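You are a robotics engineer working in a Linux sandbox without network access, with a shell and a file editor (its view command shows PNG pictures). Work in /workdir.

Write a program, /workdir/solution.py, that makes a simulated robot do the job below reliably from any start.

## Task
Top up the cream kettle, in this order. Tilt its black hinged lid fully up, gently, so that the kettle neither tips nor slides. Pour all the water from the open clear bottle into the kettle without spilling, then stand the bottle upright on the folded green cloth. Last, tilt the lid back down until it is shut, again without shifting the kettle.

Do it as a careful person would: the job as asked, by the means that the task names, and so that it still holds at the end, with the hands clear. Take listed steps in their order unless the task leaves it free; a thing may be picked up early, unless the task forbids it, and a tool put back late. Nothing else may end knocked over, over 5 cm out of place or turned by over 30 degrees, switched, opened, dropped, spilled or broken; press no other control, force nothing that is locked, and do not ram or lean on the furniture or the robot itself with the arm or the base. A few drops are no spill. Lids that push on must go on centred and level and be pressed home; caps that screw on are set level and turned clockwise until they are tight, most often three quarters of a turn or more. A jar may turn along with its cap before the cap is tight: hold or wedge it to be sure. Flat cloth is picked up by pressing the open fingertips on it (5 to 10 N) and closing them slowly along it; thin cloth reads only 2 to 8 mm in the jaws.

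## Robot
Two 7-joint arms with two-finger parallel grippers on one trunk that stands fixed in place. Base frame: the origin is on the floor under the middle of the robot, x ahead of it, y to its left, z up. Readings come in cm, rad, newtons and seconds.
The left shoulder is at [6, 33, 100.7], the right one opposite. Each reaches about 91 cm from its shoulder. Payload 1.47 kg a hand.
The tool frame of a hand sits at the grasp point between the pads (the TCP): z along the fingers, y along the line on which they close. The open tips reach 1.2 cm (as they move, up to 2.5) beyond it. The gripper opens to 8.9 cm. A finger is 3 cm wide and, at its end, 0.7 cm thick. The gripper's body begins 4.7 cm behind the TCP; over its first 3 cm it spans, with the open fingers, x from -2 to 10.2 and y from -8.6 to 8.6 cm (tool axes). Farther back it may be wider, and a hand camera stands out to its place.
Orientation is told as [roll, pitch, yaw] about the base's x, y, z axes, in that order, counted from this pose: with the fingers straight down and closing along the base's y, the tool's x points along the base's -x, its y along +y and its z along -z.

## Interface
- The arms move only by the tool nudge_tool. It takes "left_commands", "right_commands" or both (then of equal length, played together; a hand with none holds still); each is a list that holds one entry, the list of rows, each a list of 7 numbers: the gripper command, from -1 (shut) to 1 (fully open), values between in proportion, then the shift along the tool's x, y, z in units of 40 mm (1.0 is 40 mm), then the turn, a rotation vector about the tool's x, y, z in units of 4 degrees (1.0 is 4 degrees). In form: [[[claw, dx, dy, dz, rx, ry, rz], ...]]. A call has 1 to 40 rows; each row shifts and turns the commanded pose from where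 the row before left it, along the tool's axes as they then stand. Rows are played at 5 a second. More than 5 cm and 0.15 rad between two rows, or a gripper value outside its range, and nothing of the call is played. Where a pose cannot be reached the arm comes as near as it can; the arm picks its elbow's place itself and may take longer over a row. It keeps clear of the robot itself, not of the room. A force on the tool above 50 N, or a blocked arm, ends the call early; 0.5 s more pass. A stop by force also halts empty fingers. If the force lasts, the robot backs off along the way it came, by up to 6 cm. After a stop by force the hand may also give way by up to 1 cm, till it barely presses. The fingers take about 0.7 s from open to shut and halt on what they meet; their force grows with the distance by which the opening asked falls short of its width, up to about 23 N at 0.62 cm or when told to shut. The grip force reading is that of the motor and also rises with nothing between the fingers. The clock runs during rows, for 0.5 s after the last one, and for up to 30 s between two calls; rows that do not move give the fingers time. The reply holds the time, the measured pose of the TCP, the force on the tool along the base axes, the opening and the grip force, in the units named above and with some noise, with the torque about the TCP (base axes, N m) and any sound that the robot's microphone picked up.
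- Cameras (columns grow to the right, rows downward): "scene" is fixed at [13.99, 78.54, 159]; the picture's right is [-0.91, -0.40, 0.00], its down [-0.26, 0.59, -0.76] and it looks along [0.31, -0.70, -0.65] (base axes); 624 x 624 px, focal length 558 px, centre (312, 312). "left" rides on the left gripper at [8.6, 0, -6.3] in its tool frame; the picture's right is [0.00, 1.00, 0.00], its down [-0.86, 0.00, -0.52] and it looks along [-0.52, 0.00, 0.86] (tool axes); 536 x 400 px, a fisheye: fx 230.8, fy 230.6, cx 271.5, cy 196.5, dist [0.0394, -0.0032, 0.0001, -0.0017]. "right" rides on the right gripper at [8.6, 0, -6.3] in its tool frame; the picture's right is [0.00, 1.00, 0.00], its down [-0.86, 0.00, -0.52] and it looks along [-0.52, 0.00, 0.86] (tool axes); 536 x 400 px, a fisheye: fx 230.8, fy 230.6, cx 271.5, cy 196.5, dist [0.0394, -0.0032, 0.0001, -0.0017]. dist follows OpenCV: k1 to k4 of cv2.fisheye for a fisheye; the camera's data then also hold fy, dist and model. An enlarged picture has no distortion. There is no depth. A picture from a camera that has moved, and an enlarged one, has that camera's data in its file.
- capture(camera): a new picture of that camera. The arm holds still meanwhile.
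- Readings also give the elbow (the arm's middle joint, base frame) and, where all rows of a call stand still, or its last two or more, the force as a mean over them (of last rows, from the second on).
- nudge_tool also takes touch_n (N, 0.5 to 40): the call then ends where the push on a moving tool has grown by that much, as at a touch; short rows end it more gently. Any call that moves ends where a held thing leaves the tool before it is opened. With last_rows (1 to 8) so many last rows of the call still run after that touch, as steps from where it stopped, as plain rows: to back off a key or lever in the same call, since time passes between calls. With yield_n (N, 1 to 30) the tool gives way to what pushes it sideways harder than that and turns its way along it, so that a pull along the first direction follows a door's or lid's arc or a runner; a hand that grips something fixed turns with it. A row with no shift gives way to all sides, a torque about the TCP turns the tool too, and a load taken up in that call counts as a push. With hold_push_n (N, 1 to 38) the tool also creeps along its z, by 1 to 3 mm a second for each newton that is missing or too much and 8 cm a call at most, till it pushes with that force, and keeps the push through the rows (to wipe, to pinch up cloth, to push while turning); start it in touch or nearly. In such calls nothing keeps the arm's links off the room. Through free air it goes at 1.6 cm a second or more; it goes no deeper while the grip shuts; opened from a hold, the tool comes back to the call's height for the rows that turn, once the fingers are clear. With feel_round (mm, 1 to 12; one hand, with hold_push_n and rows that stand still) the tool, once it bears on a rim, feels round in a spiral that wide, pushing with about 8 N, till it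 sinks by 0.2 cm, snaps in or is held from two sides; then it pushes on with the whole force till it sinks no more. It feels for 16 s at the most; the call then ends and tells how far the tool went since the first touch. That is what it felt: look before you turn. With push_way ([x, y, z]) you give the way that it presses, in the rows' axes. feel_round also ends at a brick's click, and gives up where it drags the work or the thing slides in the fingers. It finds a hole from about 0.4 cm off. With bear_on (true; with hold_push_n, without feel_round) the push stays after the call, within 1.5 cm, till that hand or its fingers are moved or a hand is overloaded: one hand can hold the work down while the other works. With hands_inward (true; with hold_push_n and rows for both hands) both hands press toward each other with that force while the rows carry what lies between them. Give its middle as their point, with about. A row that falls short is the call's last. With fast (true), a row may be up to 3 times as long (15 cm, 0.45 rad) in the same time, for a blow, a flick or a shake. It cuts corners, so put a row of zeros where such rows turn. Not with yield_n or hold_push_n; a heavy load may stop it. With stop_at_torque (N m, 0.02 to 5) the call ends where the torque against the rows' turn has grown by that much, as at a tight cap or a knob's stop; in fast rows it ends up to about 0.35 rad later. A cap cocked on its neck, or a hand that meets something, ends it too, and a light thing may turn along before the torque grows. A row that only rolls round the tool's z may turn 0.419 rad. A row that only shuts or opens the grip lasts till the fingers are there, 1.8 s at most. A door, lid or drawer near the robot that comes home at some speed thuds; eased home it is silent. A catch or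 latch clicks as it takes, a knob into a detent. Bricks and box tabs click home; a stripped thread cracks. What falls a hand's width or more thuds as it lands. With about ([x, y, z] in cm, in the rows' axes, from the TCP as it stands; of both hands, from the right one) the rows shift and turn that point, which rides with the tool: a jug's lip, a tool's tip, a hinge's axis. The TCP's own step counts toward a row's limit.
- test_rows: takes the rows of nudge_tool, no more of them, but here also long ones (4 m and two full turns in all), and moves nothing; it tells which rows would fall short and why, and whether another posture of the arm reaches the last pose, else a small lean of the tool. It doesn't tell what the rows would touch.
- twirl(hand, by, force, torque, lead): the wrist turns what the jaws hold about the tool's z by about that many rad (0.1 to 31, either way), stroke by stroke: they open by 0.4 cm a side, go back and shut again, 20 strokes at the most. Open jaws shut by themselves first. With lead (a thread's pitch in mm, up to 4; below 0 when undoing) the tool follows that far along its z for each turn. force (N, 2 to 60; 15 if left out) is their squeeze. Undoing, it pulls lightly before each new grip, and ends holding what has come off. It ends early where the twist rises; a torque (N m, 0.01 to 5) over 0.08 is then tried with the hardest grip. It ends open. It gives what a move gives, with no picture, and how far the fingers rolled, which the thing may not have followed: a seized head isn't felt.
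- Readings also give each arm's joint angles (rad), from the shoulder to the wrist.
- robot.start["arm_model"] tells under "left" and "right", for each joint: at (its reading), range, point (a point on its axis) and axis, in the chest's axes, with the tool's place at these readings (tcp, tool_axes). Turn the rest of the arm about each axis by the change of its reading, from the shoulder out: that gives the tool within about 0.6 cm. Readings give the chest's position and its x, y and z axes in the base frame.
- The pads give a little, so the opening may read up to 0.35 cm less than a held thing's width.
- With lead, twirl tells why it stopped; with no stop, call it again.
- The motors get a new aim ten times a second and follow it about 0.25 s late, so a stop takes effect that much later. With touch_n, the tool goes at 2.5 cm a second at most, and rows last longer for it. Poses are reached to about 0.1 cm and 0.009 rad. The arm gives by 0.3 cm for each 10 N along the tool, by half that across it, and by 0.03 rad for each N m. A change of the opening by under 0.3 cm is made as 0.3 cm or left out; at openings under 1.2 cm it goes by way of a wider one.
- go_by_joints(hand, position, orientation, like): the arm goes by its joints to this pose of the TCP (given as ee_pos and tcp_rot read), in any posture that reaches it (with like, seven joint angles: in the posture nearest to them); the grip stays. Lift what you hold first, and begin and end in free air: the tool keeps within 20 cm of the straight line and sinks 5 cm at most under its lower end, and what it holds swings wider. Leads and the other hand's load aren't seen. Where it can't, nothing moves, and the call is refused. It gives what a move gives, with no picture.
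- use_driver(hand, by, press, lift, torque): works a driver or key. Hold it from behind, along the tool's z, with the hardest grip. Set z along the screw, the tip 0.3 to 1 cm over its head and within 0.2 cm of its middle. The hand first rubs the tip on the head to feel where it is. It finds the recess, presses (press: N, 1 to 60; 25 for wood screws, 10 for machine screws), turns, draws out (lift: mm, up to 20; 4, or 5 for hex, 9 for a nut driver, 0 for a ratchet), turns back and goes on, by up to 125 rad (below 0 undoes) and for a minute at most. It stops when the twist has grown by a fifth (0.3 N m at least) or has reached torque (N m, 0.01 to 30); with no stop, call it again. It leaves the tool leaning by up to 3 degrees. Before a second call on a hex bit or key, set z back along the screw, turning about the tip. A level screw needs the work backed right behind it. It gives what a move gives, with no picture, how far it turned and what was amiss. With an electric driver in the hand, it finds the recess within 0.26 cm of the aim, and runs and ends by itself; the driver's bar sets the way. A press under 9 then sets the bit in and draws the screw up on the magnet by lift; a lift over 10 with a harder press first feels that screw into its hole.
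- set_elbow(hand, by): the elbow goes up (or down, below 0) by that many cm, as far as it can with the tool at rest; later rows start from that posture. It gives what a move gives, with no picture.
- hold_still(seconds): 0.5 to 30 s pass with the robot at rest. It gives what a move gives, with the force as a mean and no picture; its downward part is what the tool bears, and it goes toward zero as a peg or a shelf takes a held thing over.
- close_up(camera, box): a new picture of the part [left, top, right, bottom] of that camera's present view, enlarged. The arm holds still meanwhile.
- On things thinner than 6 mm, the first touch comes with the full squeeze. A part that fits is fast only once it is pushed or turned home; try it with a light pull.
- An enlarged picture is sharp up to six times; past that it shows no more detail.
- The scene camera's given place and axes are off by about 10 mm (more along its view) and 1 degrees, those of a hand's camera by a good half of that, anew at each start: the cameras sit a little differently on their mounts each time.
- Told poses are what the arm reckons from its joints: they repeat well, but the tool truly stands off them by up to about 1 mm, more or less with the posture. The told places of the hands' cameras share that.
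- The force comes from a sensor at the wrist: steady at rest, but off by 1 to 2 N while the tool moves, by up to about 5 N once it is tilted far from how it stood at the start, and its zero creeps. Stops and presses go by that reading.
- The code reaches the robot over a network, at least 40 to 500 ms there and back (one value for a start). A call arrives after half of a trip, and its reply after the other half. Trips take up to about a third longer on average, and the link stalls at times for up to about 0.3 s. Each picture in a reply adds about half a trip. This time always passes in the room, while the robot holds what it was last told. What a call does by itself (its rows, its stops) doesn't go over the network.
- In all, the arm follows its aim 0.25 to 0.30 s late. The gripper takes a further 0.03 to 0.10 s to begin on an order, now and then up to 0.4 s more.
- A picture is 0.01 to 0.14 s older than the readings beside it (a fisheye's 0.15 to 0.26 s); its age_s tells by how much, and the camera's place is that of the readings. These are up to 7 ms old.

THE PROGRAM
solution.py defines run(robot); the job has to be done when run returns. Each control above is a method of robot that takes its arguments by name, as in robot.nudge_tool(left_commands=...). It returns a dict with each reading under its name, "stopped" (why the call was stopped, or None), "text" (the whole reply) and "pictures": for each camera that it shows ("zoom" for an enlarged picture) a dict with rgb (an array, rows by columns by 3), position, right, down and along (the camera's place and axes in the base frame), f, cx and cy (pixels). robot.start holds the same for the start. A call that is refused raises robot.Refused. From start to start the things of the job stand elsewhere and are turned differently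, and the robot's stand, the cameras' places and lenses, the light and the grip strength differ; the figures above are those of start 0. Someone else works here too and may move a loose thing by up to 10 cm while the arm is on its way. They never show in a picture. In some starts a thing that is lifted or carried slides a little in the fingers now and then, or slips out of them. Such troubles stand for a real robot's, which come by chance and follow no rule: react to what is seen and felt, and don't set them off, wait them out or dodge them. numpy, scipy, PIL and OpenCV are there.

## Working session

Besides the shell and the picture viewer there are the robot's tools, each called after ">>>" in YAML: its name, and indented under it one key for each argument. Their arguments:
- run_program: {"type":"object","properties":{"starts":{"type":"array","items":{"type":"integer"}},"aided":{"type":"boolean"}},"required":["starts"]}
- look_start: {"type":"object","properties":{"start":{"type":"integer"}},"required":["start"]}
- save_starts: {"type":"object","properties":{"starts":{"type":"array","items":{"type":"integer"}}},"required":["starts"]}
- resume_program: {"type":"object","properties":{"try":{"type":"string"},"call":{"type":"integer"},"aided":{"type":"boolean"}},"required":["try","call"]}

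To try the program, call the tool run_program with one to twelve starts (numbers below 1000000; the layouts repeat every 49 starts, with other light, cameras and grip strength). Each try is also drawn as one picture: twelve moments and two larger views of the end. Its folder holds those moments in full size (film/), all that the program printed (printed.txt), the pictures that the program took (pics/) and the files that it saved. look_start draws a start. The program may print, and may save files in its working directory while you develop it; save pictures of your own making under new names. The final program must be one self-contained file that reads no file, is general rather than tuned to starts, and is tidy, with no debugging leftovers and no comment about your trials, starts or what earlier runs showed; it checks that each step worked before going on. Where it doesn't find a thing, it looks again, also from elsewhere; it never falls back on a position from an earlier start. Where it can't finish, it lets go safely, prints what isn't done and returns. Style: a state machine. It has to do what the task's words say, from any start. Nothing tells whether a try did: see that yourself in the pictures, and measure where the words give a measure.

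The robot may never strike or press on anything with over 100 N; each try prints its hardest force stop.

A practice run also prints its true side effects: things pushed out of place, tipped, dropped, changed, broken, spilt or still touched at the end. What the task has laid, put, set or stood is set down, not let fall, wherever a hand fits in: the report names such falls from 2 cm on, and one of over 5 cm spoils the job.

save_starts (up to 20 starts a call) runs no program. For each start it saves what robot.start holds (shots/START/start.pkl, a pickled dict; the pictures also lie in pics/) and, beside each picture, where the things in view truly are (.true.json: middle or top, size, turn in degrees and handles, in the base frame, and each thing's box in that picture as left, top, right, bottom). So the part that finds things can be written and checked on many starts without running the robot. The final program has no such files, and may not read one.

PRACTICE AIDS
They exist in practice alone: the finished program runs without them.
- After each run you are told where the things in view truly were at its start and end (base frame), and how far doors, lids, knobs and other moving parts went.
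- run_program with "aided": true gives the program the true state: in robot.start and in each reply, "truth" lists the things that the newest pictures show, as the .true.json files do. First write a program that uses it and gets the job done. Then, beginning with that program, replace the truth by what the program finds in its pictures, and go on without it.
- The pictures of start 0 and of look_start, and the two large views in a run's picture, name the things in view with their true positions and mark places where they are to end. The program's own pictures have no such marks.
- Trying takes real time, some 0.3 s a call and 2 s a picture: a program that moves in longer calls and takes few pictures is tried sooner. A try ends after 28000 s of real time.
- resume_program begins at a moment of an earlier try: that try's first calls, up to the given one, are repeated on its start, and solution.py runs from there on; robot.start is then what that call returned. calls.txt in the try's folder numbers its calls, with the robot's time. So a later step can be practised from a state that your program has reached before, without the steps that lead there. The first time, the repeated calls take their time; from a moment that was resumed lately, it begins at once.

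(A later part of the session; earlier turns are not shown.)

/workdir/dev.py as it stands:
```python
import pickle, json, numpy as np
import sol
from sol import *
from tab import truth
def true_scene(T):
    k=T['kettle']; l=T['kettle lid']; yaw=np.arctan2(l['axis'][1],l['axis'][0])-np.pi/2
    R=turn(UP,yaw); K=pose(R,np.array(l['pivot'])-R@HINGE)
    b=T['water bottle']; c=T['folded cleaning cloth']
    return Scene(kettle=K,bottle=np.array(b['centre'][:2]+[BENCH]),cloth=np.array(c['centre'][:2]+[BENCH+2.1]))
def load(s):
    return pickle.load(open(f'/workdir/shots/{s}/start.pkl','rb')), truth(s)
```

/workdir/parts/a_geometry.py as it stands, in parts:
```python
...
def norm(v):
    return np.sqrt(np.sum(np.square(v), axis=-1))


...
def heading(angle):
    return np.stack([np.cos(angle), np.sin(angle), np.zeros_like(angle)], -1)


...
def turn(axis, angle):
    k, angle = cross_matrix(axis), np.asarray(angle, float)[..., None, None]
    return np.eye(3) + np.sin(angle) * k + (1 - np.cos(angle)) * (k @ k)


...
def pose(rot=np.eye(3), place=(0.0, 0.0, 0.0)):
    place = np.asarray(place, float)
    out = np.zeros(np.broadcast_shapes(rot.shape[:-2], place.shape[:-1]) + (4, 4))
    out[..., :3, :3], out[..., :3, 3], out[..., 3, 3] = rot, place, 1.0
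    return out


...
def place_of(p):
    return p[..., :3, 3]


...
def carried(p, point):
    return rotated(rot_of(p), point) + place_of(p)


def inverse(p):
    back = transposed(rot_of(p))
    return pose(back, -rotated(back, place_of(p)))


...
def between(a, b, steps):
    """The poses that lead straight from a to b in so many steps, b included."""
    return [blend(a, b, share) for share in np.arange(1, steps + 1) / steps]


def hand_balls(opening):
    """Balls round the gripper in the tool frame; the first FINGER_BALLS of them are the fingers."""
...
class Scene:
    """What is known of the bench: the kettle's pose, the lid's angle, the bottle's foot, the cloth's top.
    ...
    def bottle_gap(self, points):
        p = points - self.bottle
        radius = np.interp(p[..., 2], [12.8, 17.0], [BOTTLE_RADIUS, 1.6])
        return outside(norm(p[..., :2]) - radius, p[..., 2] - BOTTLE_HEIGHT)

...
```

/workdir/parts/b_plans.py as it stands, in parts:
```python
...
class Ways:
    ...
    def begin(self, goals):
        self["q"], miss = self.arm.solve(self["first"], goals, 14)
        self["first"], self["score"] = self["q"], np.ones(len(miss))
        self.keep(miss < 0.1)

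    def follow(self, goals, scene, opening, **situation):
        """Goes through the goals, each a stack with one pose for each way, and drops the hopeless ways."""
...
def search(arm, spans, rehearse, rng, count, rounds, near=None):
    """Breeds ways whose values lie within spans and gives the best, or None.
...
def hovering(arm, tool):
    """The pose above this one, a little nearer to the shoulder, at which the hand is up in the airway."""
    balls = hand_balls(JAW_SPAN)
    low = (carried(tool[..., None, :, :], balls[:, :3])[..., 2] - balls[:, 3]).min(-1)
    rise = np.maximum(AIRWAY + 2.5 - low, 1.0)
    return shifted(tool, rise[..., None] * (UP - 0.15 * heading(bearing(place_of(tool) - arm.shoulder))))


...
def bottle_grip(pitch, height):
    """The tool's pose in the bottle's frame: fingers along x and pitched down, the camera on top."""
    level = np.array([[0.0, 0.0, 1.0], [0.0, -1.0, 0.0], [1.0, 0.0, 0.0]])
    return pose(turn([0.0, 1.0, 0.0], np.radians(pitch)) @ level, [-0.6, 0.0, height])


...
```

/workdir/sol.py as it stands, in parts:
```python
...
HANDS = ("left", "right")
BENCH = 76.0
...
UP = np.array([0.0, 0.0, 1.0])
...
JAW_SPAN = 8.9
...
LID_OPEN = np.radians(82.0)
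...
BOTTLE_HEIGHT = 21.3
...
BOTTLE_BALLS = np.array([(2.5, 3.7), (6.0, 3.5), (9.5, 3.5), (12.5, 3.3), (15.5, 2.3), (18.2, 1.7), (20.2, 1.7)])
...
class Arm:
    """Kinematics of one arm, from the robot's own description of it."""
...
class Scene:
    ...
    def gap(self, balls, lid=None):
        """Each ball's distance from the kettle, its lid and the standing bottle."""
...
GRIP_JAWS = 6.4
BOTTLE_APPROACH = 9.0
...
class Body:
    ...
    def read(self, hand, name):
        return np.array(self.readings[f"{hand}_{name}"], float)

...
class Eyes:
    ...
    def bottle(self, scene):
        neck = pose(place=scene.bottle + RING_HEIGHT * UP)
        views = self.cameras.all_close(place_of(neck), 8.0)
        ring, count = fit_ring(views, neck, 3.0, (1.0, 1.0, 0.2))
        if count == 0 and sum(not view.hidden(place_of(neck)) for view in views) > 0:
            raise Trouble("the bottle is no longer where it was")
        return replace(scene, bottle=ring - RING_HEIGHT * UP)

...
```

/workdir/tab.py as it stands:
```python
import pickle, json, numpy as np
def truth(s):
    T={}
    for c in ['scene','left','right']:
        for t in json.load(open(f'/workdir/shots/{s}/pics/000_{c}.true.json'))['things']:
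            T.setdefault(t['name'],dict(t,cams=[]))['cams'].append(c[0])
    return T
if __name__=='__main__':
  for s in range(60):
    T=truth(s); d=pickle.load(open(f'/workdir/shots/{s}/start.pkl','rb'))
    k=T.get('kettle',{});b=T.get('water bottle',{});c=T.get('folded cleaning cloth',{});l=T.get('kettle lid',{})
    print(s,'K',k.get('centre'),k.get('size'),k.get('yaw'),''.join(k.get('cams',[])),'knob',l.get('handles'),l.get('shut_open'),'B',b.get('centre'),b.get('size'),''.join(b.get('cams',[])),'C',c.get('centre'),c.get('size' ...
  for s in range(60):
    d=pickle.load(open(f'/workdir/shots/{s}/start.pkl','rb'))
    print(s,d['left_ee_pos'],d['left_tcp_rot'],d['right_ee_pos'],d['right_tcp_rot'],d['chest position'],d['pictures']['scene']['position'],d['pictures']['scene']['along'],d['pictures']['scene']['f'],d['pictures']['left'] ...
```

```bash
cd /workdir && cat > ly.py <<'EOF'
from dev import *
import sys
np.set_printoptions(suppress=True,precision=2,linewidth=200)
def G(p,h,f,o=-1.0):
    g=bottle_grip(p,h); g[0,3]=o; return g@pose(turn(UP,np.pi*f))
def clear(g):
    b=hand_balls(GRIP_JAWS)[8:]; sc=Scene(bottle=np.zeros(3)); P=carried(g,b[:,:3])
    return (sc.bottle_gap(P)-b[:,3]).round(1),(P[:,2]-b[:,3]).min().round(1)
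if sys.argv[1]=='g':
    for f in(0,1):
        for p in(-45,-30,-10,0,15,25,35,45,55):
            for h in(5,8,11): print(f,p,h,*clear(G(p,h,f)))
    sys.exit()
def lying(x,y,psi):
    z=heading(psi); return pose(np.column_stack([-UP,np.cross(z,-UP),z]),[x,y,BENCH+3.2]-BOTTLE_HEIGHT/2*z)
def plan_pick(arm,bottle,grip,scene,rng):
    def rehearse(ways):
        frame=bottle@pose(turn(UP,ways['roll'])); on,off=frame@grip,frame@pose(place=[-BOTTLE_APPROACH,0,0])@grip
        ways.begin(on)
        ways.follow([on],scene,JAW_SPAN,floor=BENCH-1.5)
        ways.follow([off]+between(off,hovering(arm,off),3),scene,JAW_SPAN,held=inverse(grip))
        return -np.abs(ways['roll'])
    return search(arm,{'roll':(-.5,.5)},rehearse,rng,150,2)
rng=np.random.default_rng(int(sys.argv[1])); GS=dict(a=(15,9.3,0),b=(-10,11,0),c=(25,7,0),d=(20,11,1),e=(45,11,1),f=(-45,5,0),g=(-30,6,0))
for n in range(110):
    s=rng.integers(49); d,T=load(s); sc=true_scene(T); sc.lid=LID_OPEN; sc.bottle=None
    k=place_of(sc.kettle); c=k+(sc.cloth-k)*rng.uniform(0.1,1); c=c+heading(rng.uniform(0,7))*rng.uniform(3,16); psi=rng.uniform(-np.pi,np.pi); b=lying(c[0],c[1],psi)
    if c[0]<41 or (sc.gap((carried(b,np.outer(BOTTLE_BALLS[:,0],UP)),BOTTLE_BALLS[:,1]))).min()<0: continue
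    ok={key:''.join(h[0] for h in HANDS if plan_pick(Arm(h,d),b,G(*g),sc,rng)) for key,g in GS.items()}
    print(s,c[:2].round(0),round(np.degrees(psi)),'kettle',round(norm((c-k)[:2])),' '.join(f'{a}:{v}' for a,v in ok.items() if v),flush=True)
EOF
python ly.py g; (OMP_NUM_THREADS=1 python ly.py 0 > t0.txt &  OMP_NUM_THREADS=1 python ly.py 1 > t1.txt; wait); cat t0.txt t1.txt > ly.txt; python - <<'EOF'
L=open('/workdir/ly.txt').read().split('\n')[:-1]; print(len(L))
for ks in('a','ab','abc','abcd','abe','abcde','abcdeg','abcdefg'): print(ks,sum(any(k+':' in l for k in ks) for l in L)/len(L))
print('\n'.join(l for l in L if not any(k+':' in l for k in 'abcde')))
EOF
```

```text
0 -45 5 [ 3.7  3.7  0.6  0.6  2.4  2.4  4.7 -0.1  8.4  8.5] -10.7
0 -45 8 [ 3.7  3.7  0.6  0.6  2.4  2.4  4.7 -0.1  8.4  8.5] -7.7
0 -45 11 [ 3.7  3.7  0.6  0.6  2.4  2.4  4.7 -0.1  8.4  8.5] -4.7
0 -30 5 [4.4 4.4 1.7 1.7 4.3 4.3 7.3 2.6 8.9 7.9] -7.4
0 -30 8 [4.4 4.4 1.7 1.7 4.3 4.3 7.3 2.6 8.9 7.9] -4.4
0 -30 11 [4.4 4.4 1.7 1.7 4.3 4.3 7.3 2.6 8.9 8.7] -1.4
0 -10 5 [4.9 4.9 2.6 2.6 5.7 5.7 9.2 5.3 8.3 5.9] -3.7
0 -10 8 [4.9 4.9 2.6 2.6 5.7 5.7 9.2 5.3 8.3 7. ] -0.7
0 -10 11 [4.9 4.9 2.6 2.6 5.7 5.7 9.2 5.3 9.1 7.4] 2.3
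0 0 5 [5.  5.  2.7 2.7 5.9 5.9 9.4 6.2 7.4 4.9] -1.9
0 0 8 [5.  5.  2.7 2.7 5.9 5.9 9.4 6.2 7.9 5.9] 1.1
0 0 11 [5.  5.  2.7 2.7 5.9 5.9 9.4 6.2 9.  5.9] 4.1
0 15 5 [4.8 4.8 2.4 2.4 5.4 5.4 8.9 6.9 5.8 2.9] 1.1
0 15 8 [4.8 4.8 2.4 2.4 5.4 5.4 8.9 6.9 6.9 3.2] 4.1
0 15 11 [4.8 4.8 2.5 2.5 5.9 5.9 9.7 6.9 7.1 3.3] 7.1
0 25 5 [4.6 4.6 2.  2.  4.7 4.7 7.9 7.  4.7 1.1] 3.2
0 25 8 [4.6 4.6 2.  2.  4.8 4.8 8.6 7.  5.4 1.1] 6.2
0 25 11 [4.9 4.9 2.5 2.5 6.  6.  9.5 7.  5.4 1.6] 9.2
0 35 5 [ 4.2  4.2  1.4  1.4  3.7  3.7  7.   6.7  3.3 -1.1] 5.2
0 35 8 [ 4.2  4.2  1.4  1.4  4.5  4.5  8.1  6.7  3.6 -1.1] 8.2
0 35 11 [4.9 4.9 2.4 2.4 5.3 5.3 8.1 7.1 3.7 0.5] 11.2
0 45 5 [ 3.7  3.7  0.6  0.6  2.6  2.6  6.1  6.   1.5 -3.3] 7.1
0 45 8 [ 3.7  3.7  0.8  0.8  3.8  3.8  6.3  6.   1.5 -2.6] 10.1
0 45 11 [4.7 4.7 1.9 1.9 4.  4.  6.4 7.1 2.  0.4] 13.1
0 55 5 [ 3.2  3.2 -0.3 -0.3  1.5  1.5  4.2  5.  -0.6 -1.7] 8.1
0 55 8 [ 3.3  3.3  0.2  0.2  2.4  2.4  4.2  5.7 -0.6 -1.7] 11.1
0 55 11 [4.5 4.5 1.3 1.3 2.4 2.4 4.6 6.6 0.9 0.1] 14.1
1 -45 5 [ 3.7  3.7  0.6  0.6  2.4  2.4  4.7  6.  -0.1 -4.9] -10.7
1 -45 8 [ 3.7  3.7  0.6  0.6  2.4  2.4  4.7  6.  -0.1 -4.9] -7.7
1 -45 11 [ 3.7  3.7  0.6  0.6  2.4  2.4  4.7  6.  -0.1 -4.9] -4.7
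1 -30 5 [ 4.4  4.4  1.7  1.7  4.3  4.3  7.3  6.9  2.9 -1.6] -9.5
1 -30 8 [ 4.4  4.4  1.7  1.7  4.3  4.3  7.3  6.9  2.9 -1.6] -6.5
1 -30 11 [ 4.4  4.4  1.7  1.7  4.3  4.3  7.3  6.9  2.9 -1.6] -3.5
1 -10 5 [4.9 4.9 2.6 2.6 5.7 5.7 9.2 6.8 6.2 2.5] -7.8
1 -10 8 [4.9 4.9 2.6 2.6 5.7 5.7 9.2 6.8 6.2 2.5] -4.8
1 -10 11 [4.9 4.9 2.6 2.6 5.7 5.7 9.2 7.  6.2 2.5] -1.8
1 0 5 [5.  5.  2.7 2.7 5.9 5.9 9.4 6.2 7.4 4.3] -6.5
1 0 8 [5.  5.  2.7 2.7 5.9 5.9 9.4 6.2 7.4 4.3] -3.5
1 0 11 [5.  5.  2.7 2.7 5.9 5.9 9.4 7.2 7.4 4.3] -0.5
1 15 5 [4.8 4.8 2.4 2.4 5.4 5.4 8.9 4.7 8.6 6.5] -4.0
1 15 8 [4.8 4.8 2.4 2.4 5.4 5.4 8.9 5.6 8.6 6.5] -1.0
1 15 11 [4.8 4.8 2.5 2.5 5.9 5.9 9.7 6.3 8.6 6.5] 2.0
1 25 5 [4.6 4.6 2.  2.  4.7 4.7 7.9 3.6 8.9 7.5] -2.0
1 25 8 [4.6 4.6 2.  2.  4.8 4.8 8.6 4.8 8.9 7.5] 1.0
1 25 11 [4.9 4.9 2.5 2.5 6.  6.  9.5 5.  8.9 7.5] 4.0
1 35 5 [4.2 4.2 1.4 1.4 3.7 3.7 7.  2.5 8.9 8.2] 0.1
1 35 8 [4.2 4.2 1.4 1.4 4.5 4.5 8.1 3.3 8.9 8.2] 3.1
1 35 11 [4.9 4.9 2.4 2.4 5.3 5.3 8.1 3.3 8.9 8.2] 6.1
1 45 5 [3.7 3.7 0.6 0.6 2.6 2.6 6.1 1.1 8.4 8.5] 2.3
1 45 8 [3.7 3.7 0.8 0.8 3.8 3.8 6.3 1.5 8.4 8.5] 5.3
1 45 11 [4.7 4.7 1.9 1.9 4.  4.  6.4 1.6 9.1 8.5] 8.3
1 55 5 [ 3.2  3.2 -0.3 -0.3  1.5  1.5  4.2 -0.6  7.6  8.5] 4.5
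1 55 8 [ 3.3  3.3  0.2  0.2  2.4  2.4  4.2 -0.4  7.9  8.5] 7.5
1 55 11 [ 4.5  4.5  1.3  1.3  2.4  2.4  4.6 -0.1  9.1  8.5] 10.5
0Traceback (most recent call last):
  File "/workdir/ly.py", line 29, in <module>
    ok={key:''.join(h[0] for h in HANDS if plan_pick(Arm(h,d),b,G(*g),sc,rng)) for key,g in GS.items()}
            ~~~~~~~^^^^^^^^^^^^^^^^^^^^^^^^^^^^^^^^^^^^^^^^^^^^^^^^^^^^^^^^^^^
  File "/workdir/ly.py", line 29, in <genexpr>
    ok={key:''.join(h[0] for h in HANDS if plan_pick(Arm(h,d),b,G(*g),sc,rng)) for key,g in GS.items()}
                                           ~~~~~~~~~^^^^^^^^^^^^^^^^^^^^^^^^^
  File "/workdir/ly.py", line 23, in plan_pick
    return search(arm,{'roll':(-.5,.5)},rehearse,rng,150,2)
  File "/workdir/sol.py", line 382, in search
    liking = rehearse(ways)
  File "/workdir/ly.py", line 20, in rehearse
    ways.follow([on],scene,JAW_SPAN,floor=BENCH-1.5)
    ~~~~~~~~~~~^^^^^^^^^^^^^^^^^^^^^^^^^^^^^^^^^^^^^
  File "/workdir/sol.py", line 357, in follow
    stride = norm(place_of(goal) - place_of(before)) / 25 + norm(turn_vector(rot_of(inverse(before) @ goal)))
                  ~~~~~~~~~~~~~~~^~~~~~~~~~~~~~~~~~
ValueError: operands could not be broadcast together with shapes (150,3) (85,3) 
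Traceback (most recent call last):
  File "/workdir/ly.py", line 29, in <module>
    ok={key:''.join(h[0] for h in HANDS if plan_pick(Arm(h,d),b,G(*g),sc,rng)) for key,g in GS.items()}
            ~~~~~~~^^^^^^^^^^^^^^^^^^^^^^^^^^^^^^^^^^^^^^^^^^^^^^^^^^^^^^^^^^^
  File "/workdir/ly.py", line 29, in <genexpr>
    ok={key:''.join(h[0] for h in HANDS if plan_pick(Arm(h,d),b,G(*g),sc,rng)) for key,g in GS.items()}
                                           ~~~~~~~~~^^^^^^^^^^^^^^^^^^^^^^^^^
  File "/workdir/ly.py", line 23, in plan_pick
    return search(arm,{'roll':(-.5,.5)},rehearse,rng,150,2)
  File "/workdir/sol.py", line 382, in search
    liking = rehearse(ways)
  File "/workdir/ly.py", line 20, in rehearse
    ways.follow([on],scene,JAW_SPAN,floor=BENCH-1.5)
    ~~~~~~~~~~~^^^^^^^^^^^^^^^^^^^^^^^^^^^^^^^^^^^^^
  File "/workdir/sol.py", line 357, in follow
    stride = norm(place_of(goal) - place_of(before)) / 25 + norm(turn_vector(rot_of(inverse(before) @ goal)))
                  ~~~~~~~~~~~~~~~^~~~~~~~~~~~~~~~~~
ValueError: operands could not be broadcast together with shapes (150,3) (104,3) 
Traceback (most recent call last):
  File "<stdin>", line 2, in <module>
ZeroDivisionError: division by zero
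```

```bash
cd /workdir && ls && cat build.sh && wc -l parts/*.py && cat parts/z_job.py
```

```text
__pycache__
aided.py
aided_old.py
build.sh
data.py
dev.py
ev.pkl
exp.py
final.py
gs.pkl
gs.py
gs2.py
hops.npy
ka.py
ka2.py
lg.py
lib0.py
ly.py
ly.txt
mon.txt
mont.py
o0.txt
o1.py
o1.txt
o2.py
parts
picio.py
pics
queue.txt
rp.py
runs
sg.py
sg2.py
shots
show.py
sol.py
solution.py
start0
stub.py
summ.py
t.py
t0.txt
t1.txt
t2.py
t3.py
t4.py
t84.py
tab.py
tc.py
tcal.py
tcal2.py
tk.py
tk2.py
tk3.py
tq.py
tq2.py
tr.py
tr2.py
tr3.py
tshape.py
tv.py
tv2.py
tw.py
tw2.py
tw3.py
view
wides.pkl
wides.py
#!/bin/sh
cd /workdir && cat parts/[a-z]_*.py > sol.py && grep -v '^ *trace(' sol.py > final.py
  326 parts/a_geometry.py
  263 parts/b_plans.py
  158 parts/c_body.py
  119 parts/d_views.py
   74 parts/e_mounts.py
  162 parts/f_kettle.py
  154 parts/g_things.py
  368 parts/z_job.py
 1624 total


# ------------------------------------------------------------------------------------------------
# The job
# ------------------------------------------------------------------------------------------------

# Where the right camera stands, what it looks at and how it is rolled; the left one mirrors this.
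PARKED = ((30.0, -56.0, 138.0), (54.0, -12.0, BENCH), 0.0)
LOOKOUTS = (((46.0, -30.0, 126.0), (56.0, -18.0, BENCH), -1.0), ((54.0, -14.0, 130.0), (58.0, -8.0, BENCH), 0.7))


class State(Enum):
    SURVEY = "survey the bench"
    LOOK = "see what is left to do"
    RAISE_LID = "tilt the lid up"
    TAKE = "take the bottle"
    POUR = "pour the water into the kettle"
    STAND = "stand the bottle down"
    LOWER_LID = "tilt the lid shut"
    RECOVER = "get clear"
    DONE = "done"


@dataclass
class Hold:
    """The bottle in a hand: the tool's pose in its frame, where it was taken, the way to pour it and whether it is on it."""
    hand: str
    grip: np.ndarray
    origin: np.ndarray
    pour: dict = None
    tipped: bool = False


class Job:
    """The state machine: each step does its part, checks it and names the next state."""

    def __init__(self, robot):
        self.body = Body(robot)
        self.cameras = Cameras(self.body)
        self.eyes = Eyes(self.cameras)
        self.rng = np.random.default_rng(0)
        self.scene = Scene()
        self.surveyed = self.poured = False
        self.hold = None
        self.way_out = None
        self.leeway = 0.0

    def run(self):
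        steps = {State.SURVEY: self.survey, State.LOOK: self.look, State.RAISE_LID: self.raise_lid, State.TAKE: self.take,
                 State.POUR: self.pour, State.STAND: self.stand, State.LOWER_LID: self.lower_lid, State.RECOVER: self.recover}
        state, setbacks, visits = State.SURVEY, Counter(), Counter()
        while state is not State.DONE:
            visits[state] += 1
            if setbacks[state] >= 5 or visits[state] > (40 if state in (State.LOOK, State.RECOVER) else 9):
                return self.give_up(state)
            print(f"{self.body.readings['time_s']:.0f} s: {state.value}")
            self.leeway = 0.08 * setbacks[state]
            try:
                state = steps[state]()
            except Trouble as trouble:
                print(f"  {trouble}")
                setbacks[state] += 1
                state = State.RECOVER
        print("The kettle is topped up and shut, and the bottle stands on the cloth.")

    def give_up(self, state):
        """Lets go of everything as safely as it can and tells what is left undone."""
        for step in (self.get_clear, self.put_down, self.get_clear, self.park):
            try:
                step()
            except Trouble as trouble:
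                print(f"  {trouble}")
        done = {"tilting the lid up": self.poured or self.scene.lid > LID_IS_UP, "pouring the water": self.poured,
                "standing the empty bottle on the cloth": self.poured and self.bottle_on_cloth(), "shutting the lid": False}
        print(f"Could not {state.value}. Not done: {', '.join(step for step in done if not done[step])}.")

    def put_down(self):
        if self.hold:
            self.stand()

    # Getting about

    def surroundings(self, hand):
        return replace(self.scene, idle_arm=self.body.balls(other(hand)), shunned=self.body.shunned[hand], leeway=self.leeway)

    def held_by(self, hand):
        """The bottle's pose in the tool frame, if this hand holds it."""
        return inverse(self.hold.grip) if self.hold and self.hold.hand == hand else None

    def route(self, hand, goal):
        return plan_route(self.body.arms[hand], self.body.joints(hand), goal, self.surroundings(hand), self.rng, self.held_by(hand))

    def travel(self, hand, goal):
        """Brings the arm to a posture by way of the airway."""
        route = self.route(hand, goal)
        if route is None:
            raise Trouble(f"no clear route for the {hand} arm")
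        self.body.follow_route(hand, route)
        trace("route", hand, goal, self.body.joints(hand))

    def point_camera(self, hand, eye, target, roll):
        mirror = np.array([1.0, -self.body.arms[hand].side, 1.0])
        goal = self.cameras.aimed(hand, eye * mirror, target * mirror, roll * mirror[1])
        if distance(self.body.tool(hand), goal) > 1.5:
            way = plan_posture(self.body.arms[hand], goal, self.surroundings(hand), self.rng)
            if way is None:
                raise Trouble(f"the {hand} camera can't get to its place")
            self.travel(hand, way["first"])

    def free_hands(self):
        return [hand for hand in HANDS if self.held_by(hand) is None]

    def park(self):
        """Parks the free hands, the one that is farther out first."""
        for hand in sorted(self.free_hands(), key=lambda hand: -place_of(self.body.tool(hand))[0]):
            self.point_camera(hand, *PARKED)

    def look_round(self):
        """Finds the things anew: from where the hands park and, failing that, from the lookouts."""
        for hand, lookout in [(None, None), *product(self.free_hands(), LOOKOUTS)]:
            self.park()
            if hand:
                self.point_camera(hand, *lookout)
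            try:
                self.scene = self.eyes.everything(bottle=not self.hold)
                return self.park()
            except Trouble as trouble:
                print(f"  {trouble}")
        raise Trouble("not everything was found")

    def look_again(self, thing):
        """Takes a close look at a thing, which has to be about where it was."""
        before, self.scene = self.scene, getattr(self.eyes, thing)(self.scene)
        was, now = getattr(before, thing), getattr(self.scene, thing)
        if (distance(was, now) if thing == "kettle" else norm(now - was)) > (2.5 if thing == "cloth" else 1.5):
            raise Trouble(f"the {thing} is no longer where it was")

    def get_clear(self):
        """Lets go of a thing that stands by itself and rises into the airway; a held bottle is righted and raised."""
        body = self.body
        if self.hold and body.opening(self.hold.hand) < GRIP_JAWS - 1.5:
            self.way_out, self.hold = (self.hold.hand, JAW_SPAN, body.tool(self.hold.hand)), None
        if self.hold and self.hold.tipped:
            self.tilt_bottle(0.0, 0.25)
        elif self.hold:
            tool = body.tool(self.hold.hand)
            body.glide(self.hold.hand, [shifted(tool, UP * max(0.1, CARRYING_HEIGHT - self.held_bottle()[2, 3]))], stride=1.5)
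        if self.way_out:
            hand, opening, off = self.way_out
            body.jaws(hand, opening, rows=8)
            body.glide(hand, [off], stride=0.7)
            self.way_out = hand, opening, hovering(body.arms[hand], off)
            body.glide(hand, [self.way_out[2]], stride=1.5)
            self.way_out = None

    def recover(self):
        self.get_clear()
        return State.LOOK if self.surveyed else State.SURVEY

    # Looking

    def survey(self):
        views = [self.cameras.view(camera, self.cameras.lenses[camera]) for camera in CAMERAS]
        self.park()
        for hand in HANDS:
            for viewpoint in (*LOOKOUTS, PARKED):
                self.point_camera(hand, *viewpoint)
                views.append(self.cameras.wide(hand))
        self.eyes.calibrate(views + [self.cameras.wide("scene")])
        self.surveyed = True
        return State.LOOK

    def bottle_on_cloth(self):
        bottle, cloth = self.scene.bottle, self.scene.cloth
        return bottle is not None and cloth is not None and norm(bottle[:2] - cloth[:2]) < 4.5

    def look(self):
        self.look_round()
        if self.hold:
            return State.STAND if self.poured or self.scene.lid < LID_IS_UP else State.POUR
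        if not self.poured:
            return State.TAKE if self.scene.lid > LID_IS_UP else State.RAISE_LID
        if not self.bottle_on_cloth():
            return State.TAKE
        return State.LOWER_LID if self.scene.lid > LID_IS_SHUT else State.DONE

    # The lid

    def raise_lid(self):
        return self.tilt_lid(LID_OPEN)

    def lower_lid(self):
        return self.tilt_lid(0.0)

    def tilt_lid(self, goal):
        body = self.body
        way = best_of(plan_lid(body.arms[hand], self.surroundings(hand), self.rng, slip)
                      for slip in (0.0, 1.2) for hand in HANDS[::-1])
        if way is None:
            raise Trouble("the lid's knob is out of reach")
        hand = way["hand"]
        trace("lid way", way)
        body.jaws(hand, KNOB_JAWS)
        zero = ForceZero(body, hand)
        for end in ("open", "shut") if self.scene.lid < LID_OPEN / 2 else ("shut", "open"):
            self.travel(hand, way[end])
            zero.sample()
        for back in (KNOB_APPROACH, 2.5, 0.0):
            self.look_again("kettle")
            self.way_out = hand, KNOB_JAWS, knob_pose(self.scene.kettle, self.scene.lid, way, KNOB_APPROACH)
            body.glide(hand, [knob_pose(self.scene.kettle, self.scene.lid, way, back)], stride=0.5, touch_n=6.0)
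        zero.sample()
        if abs(body.jaws(hand, 0.0, rows=10) - 2 * KNOB_RADIUS + 0.15) > 0.4:
            raise Trouble("the fingers have not found the knob")
        self.swing_lid(way, goal, zero)
        self.get_clear()
        return State.LOOK

    def swing_lid(self, way, goal, zero):
        """Carries the knob round the hinge in short steps, giving way to what it feels, until the lid meets its stop."""
        body, hand, kettle, start = self.body, way["hand"], self.scene.kettle, self.scene.lid
        sense = 1.0 if goal else -1.0
        angles = [*np.linspace(start, goal - sense * 0.045, int(abs(goal - start) / 0.085) + 1),
                  *(goal + sense * np.radians([-1.2, -0.3, 0.4, 1.1, 1.8]))]
        aim = body.tool(hand)
        given = place_of(aim) - place_of(knob_pose(kettle, start, way))
        for angle in angles:
            self.way_out = hand, KNOB_JAWS, shifted(knob_pose(kettle, angle, way, KNOB_APPROACH), given)
            forward = sense * unit(np.cross(kettle[:3, 1], carried(kettle @ lid_swing(angle), KNOB) - carried(kettle, HINGE)))
            for _ in range(4):
                last, aim = aim, shifted(knob_pose(kettle, angle, way), given)
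                if not body.play(hand, last, between(last, aim, 3) + [aim]):
                    raise Trouble("the lid's swing was stopped")
                push = zero.push()
                given = given + GIVE * push
                trace("swing", np.degrees(angle), push, push @ forward, given)
                if body.opening(hand) < 1.8:
                    raise Trouble("the knob has slipped from the fingers")
                if norm(given) > 1.2:
                    raise Trouble("the lid does not go the way it should")
                if sense * (angle - goal) > -0.01 and push @ forward < -1.6:
                    body.play(hand, aim, [shifted(aim, GIVE * push)])
                    return
                if norm(push) < 2.5:
                    break

    # The bottle

    def held_bottle(self):
        return self.body.tool(self.hold.hand) @ inverse(self.hold.grip)

    def bottle_tilt(self):
        return np.arccos(np.clip(self.held_bottle()[2, 2], -1, 1))

    def check_hold(self):
        """Makes sure that the bottle is still in the fingers and notes how it has slid in them."""
        if self.body.opening(self.hold.hand) < GRIP_JAWS - 1.5:
            raise Trouble("the bottle has slipped from the fingers")
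        self.hold.grip = self.eyes.grip(self.body.tool(self.hold.hand), self.hold.grip)

    def take(self):
        body, scenes = self.body, {hand: self.surroundings(hand) for hand in HANDS}
        if self.poured:
            ways = (plan_shift(body.arms[hand], bottle_grip(*grip), scenes[hand], self.rng) for grip in GRIPS for hand in HANDS)
        else:
            ways = (plan_take_and_pour(body.arms[hand], bottle_grip(*grip), veers, scenes[hand], self.rng)
                    for grip in GRIPS for hand in HANDS for veers in ((-2.0, 0.0), (0.0, 2.0)))
        way = best_of(ways)
        if way is None:
            raise Trouble("no way to take the bottle")
        hand, grip = way["hand"], way["grip"]
        trace("take way", way, grip[:3, 3])
        body.jaws(hand, JAW_SPAN)
        self.travel(hand, way["hover"])
        for back, rise in ((BOTTLE_APPROACH, 12.0), (BOTTLE_APPROACH, 0.0), (4.5, 0.0), (0.0, 0.0)):
            self.look_again("bottle")
            self.way_out = hand, JAW_SPAN, upright(self.scene.bottle + rise * UP, way, BOTTLE_APPROACH) @ grip
            body.glide(hand, [upright(self.scene.bottle + rise * UP, way, back) @ grip], stride=0.5, touch_n=5.0)
        foot = self.scene.bottle
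        self.look_again("bottle")
        if abs(body.jaws(hand, 0.0, rows=12) - GRIP_JAWS + 0.2) > 0.5:
            raise Trouble("the fingers have not found the bottle")
        self.hold, self.way_out = Hold(hand, grip, foot, way.get("pour")), None
        self.scene = replace(self.scene, bottle=None)
        body.glide(hand, [upright(foot + 2.0 * UP, way) @ grip], stride=0.4)
        self.check_hold()
        body.glide(hand, [aloft(foot, way) @ grip], stride=1.5)
        return State.STAND if self.poured else State.POUR

    def tilt_bottle(self, end, rate):
        """Follows the pouring curve to this tilt, at so many rad a second."""
        start, way = self.bottle_tilt(), self.hold.pour
        tilts = np.linspace(start, end, int(abs(end - start) / 0.08) + 2)[1:]
        self.hold.tipped = True
        self.body.glide(self.hold.hand, [pouring(way["kettle"], way, tilt) @ self.hold.grip for tilt in tilts], 1.2, rate / 5)
        self.hold.tipped = end > 0

    def pour_is_outdated(self):
        """Whether the kettle, or the bottle in the fingers, has moved since the pouring was planned."""
        way = self.hold.pour
        return not way or max(distance(way["kettle"], self.scene.kettle), distance(way["grip"], self.hold.grip)) > 1.5

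    def pour(self):
        body, hold = self.body, self.hold
        self.check_hold()
        if self.pour_is_outdated():
            hold.pour = best_of(plan_pour(body.arms[hold.hand], hold.grip, self.surroundings(hold.hand), self.rng, veers,
                                          body.joints(hold.hand)) for veers in ((-2.0, 0.0), (0.0, 2.0)))
        route = hold.pour and self.route(hold.hand, hold.pour["ready"])
        if route is None:
            return State.STAND
        body.follow_route(hold.hand, route)
        for tilt, rate in ((0.55, 0.2), (1.0, 0.2), (FULL_TILT, 0.07)):
            self.check_hold()
            self.look_again("kettle")
            if self.scene.lid < LID_FALLS:
                raise Trouble("the lid is no longer up")
            if self.pour_is_outdated():
                raise Trouble("the bottle has slid in the fingers")
            hold.pour["kettle"] = self.scene.kettle
            self.tilt_bottle(tilt, rate)
        self.drain()
        self.poured = True
        self.tilt_bottle(0.0, 0.25)
        return State.STAND

    def drain(self):
        """Holds the bottle mouth down until it gets no lighter."""
        load = self.body.force(self.hold.hand, 2.0)[2]
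        for _ in range(6):
            before, load = load, self.body.force(self.hold.hand, 2.0)[2]
            if load - before < 0.06:
                self.check_hold()
                if self.bottle_tilt() > FULL_TILT - 0.15:
                    return
                self.tilt_bottle(FULL_TILT, 0.07)
        raise Trouble("the bottle has not run empty")

    def stand(self):
        body, hand = self.body, self.hold.hand
        self.check_hold()
        places = (self.scene.cloth, self.hold.origin) if self.poured else (self.hold.origin, self.scene.cloth)
        for foot, near in product(places, (body.joints(hand), None)):
            way = plan_stand(body.arms[hand], foot, self.hold.grip, self.surroundings(hand), self.rng, near)
            route = way and self.route(hand, way["first"])
            if route is not None:
                break
        else:
            raise Trouble("no way to stand the bottle down")
        trace("stand way", way, foot)
        body.follow_route(hand, route)
        for rise in (14.0, 4.0):
            body.glide(hand, [upright(foot + rise * UP, way) @ self.hold.grip], stride=1.5)
            self.check_hold()
            self.look_again("cloth")
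        start = body.tool(hand)
        if body.play(hand, start, between(start, upright(foot - 2.0 * UP, way) @ self.hold.grip, 60), touch_n=2.5):
            raise Trouble("the bottle has not touched down")
        trace("down", self.held_bottle()[:3, 3] - foot)
        self.way_out = hand, JAW_SPAN, shifted(body.tool(hand), -BOTTLE_APPROACH * heading(way["facing"]))
        self.hold, self.scene = None, replace(self.scene, bottle=foot)
        body.jaws(hand, JAW_SPAN, rows=10)
        self.get_clear()
        return State.LOOK


def run(robot):
    Job(robot).run()
```

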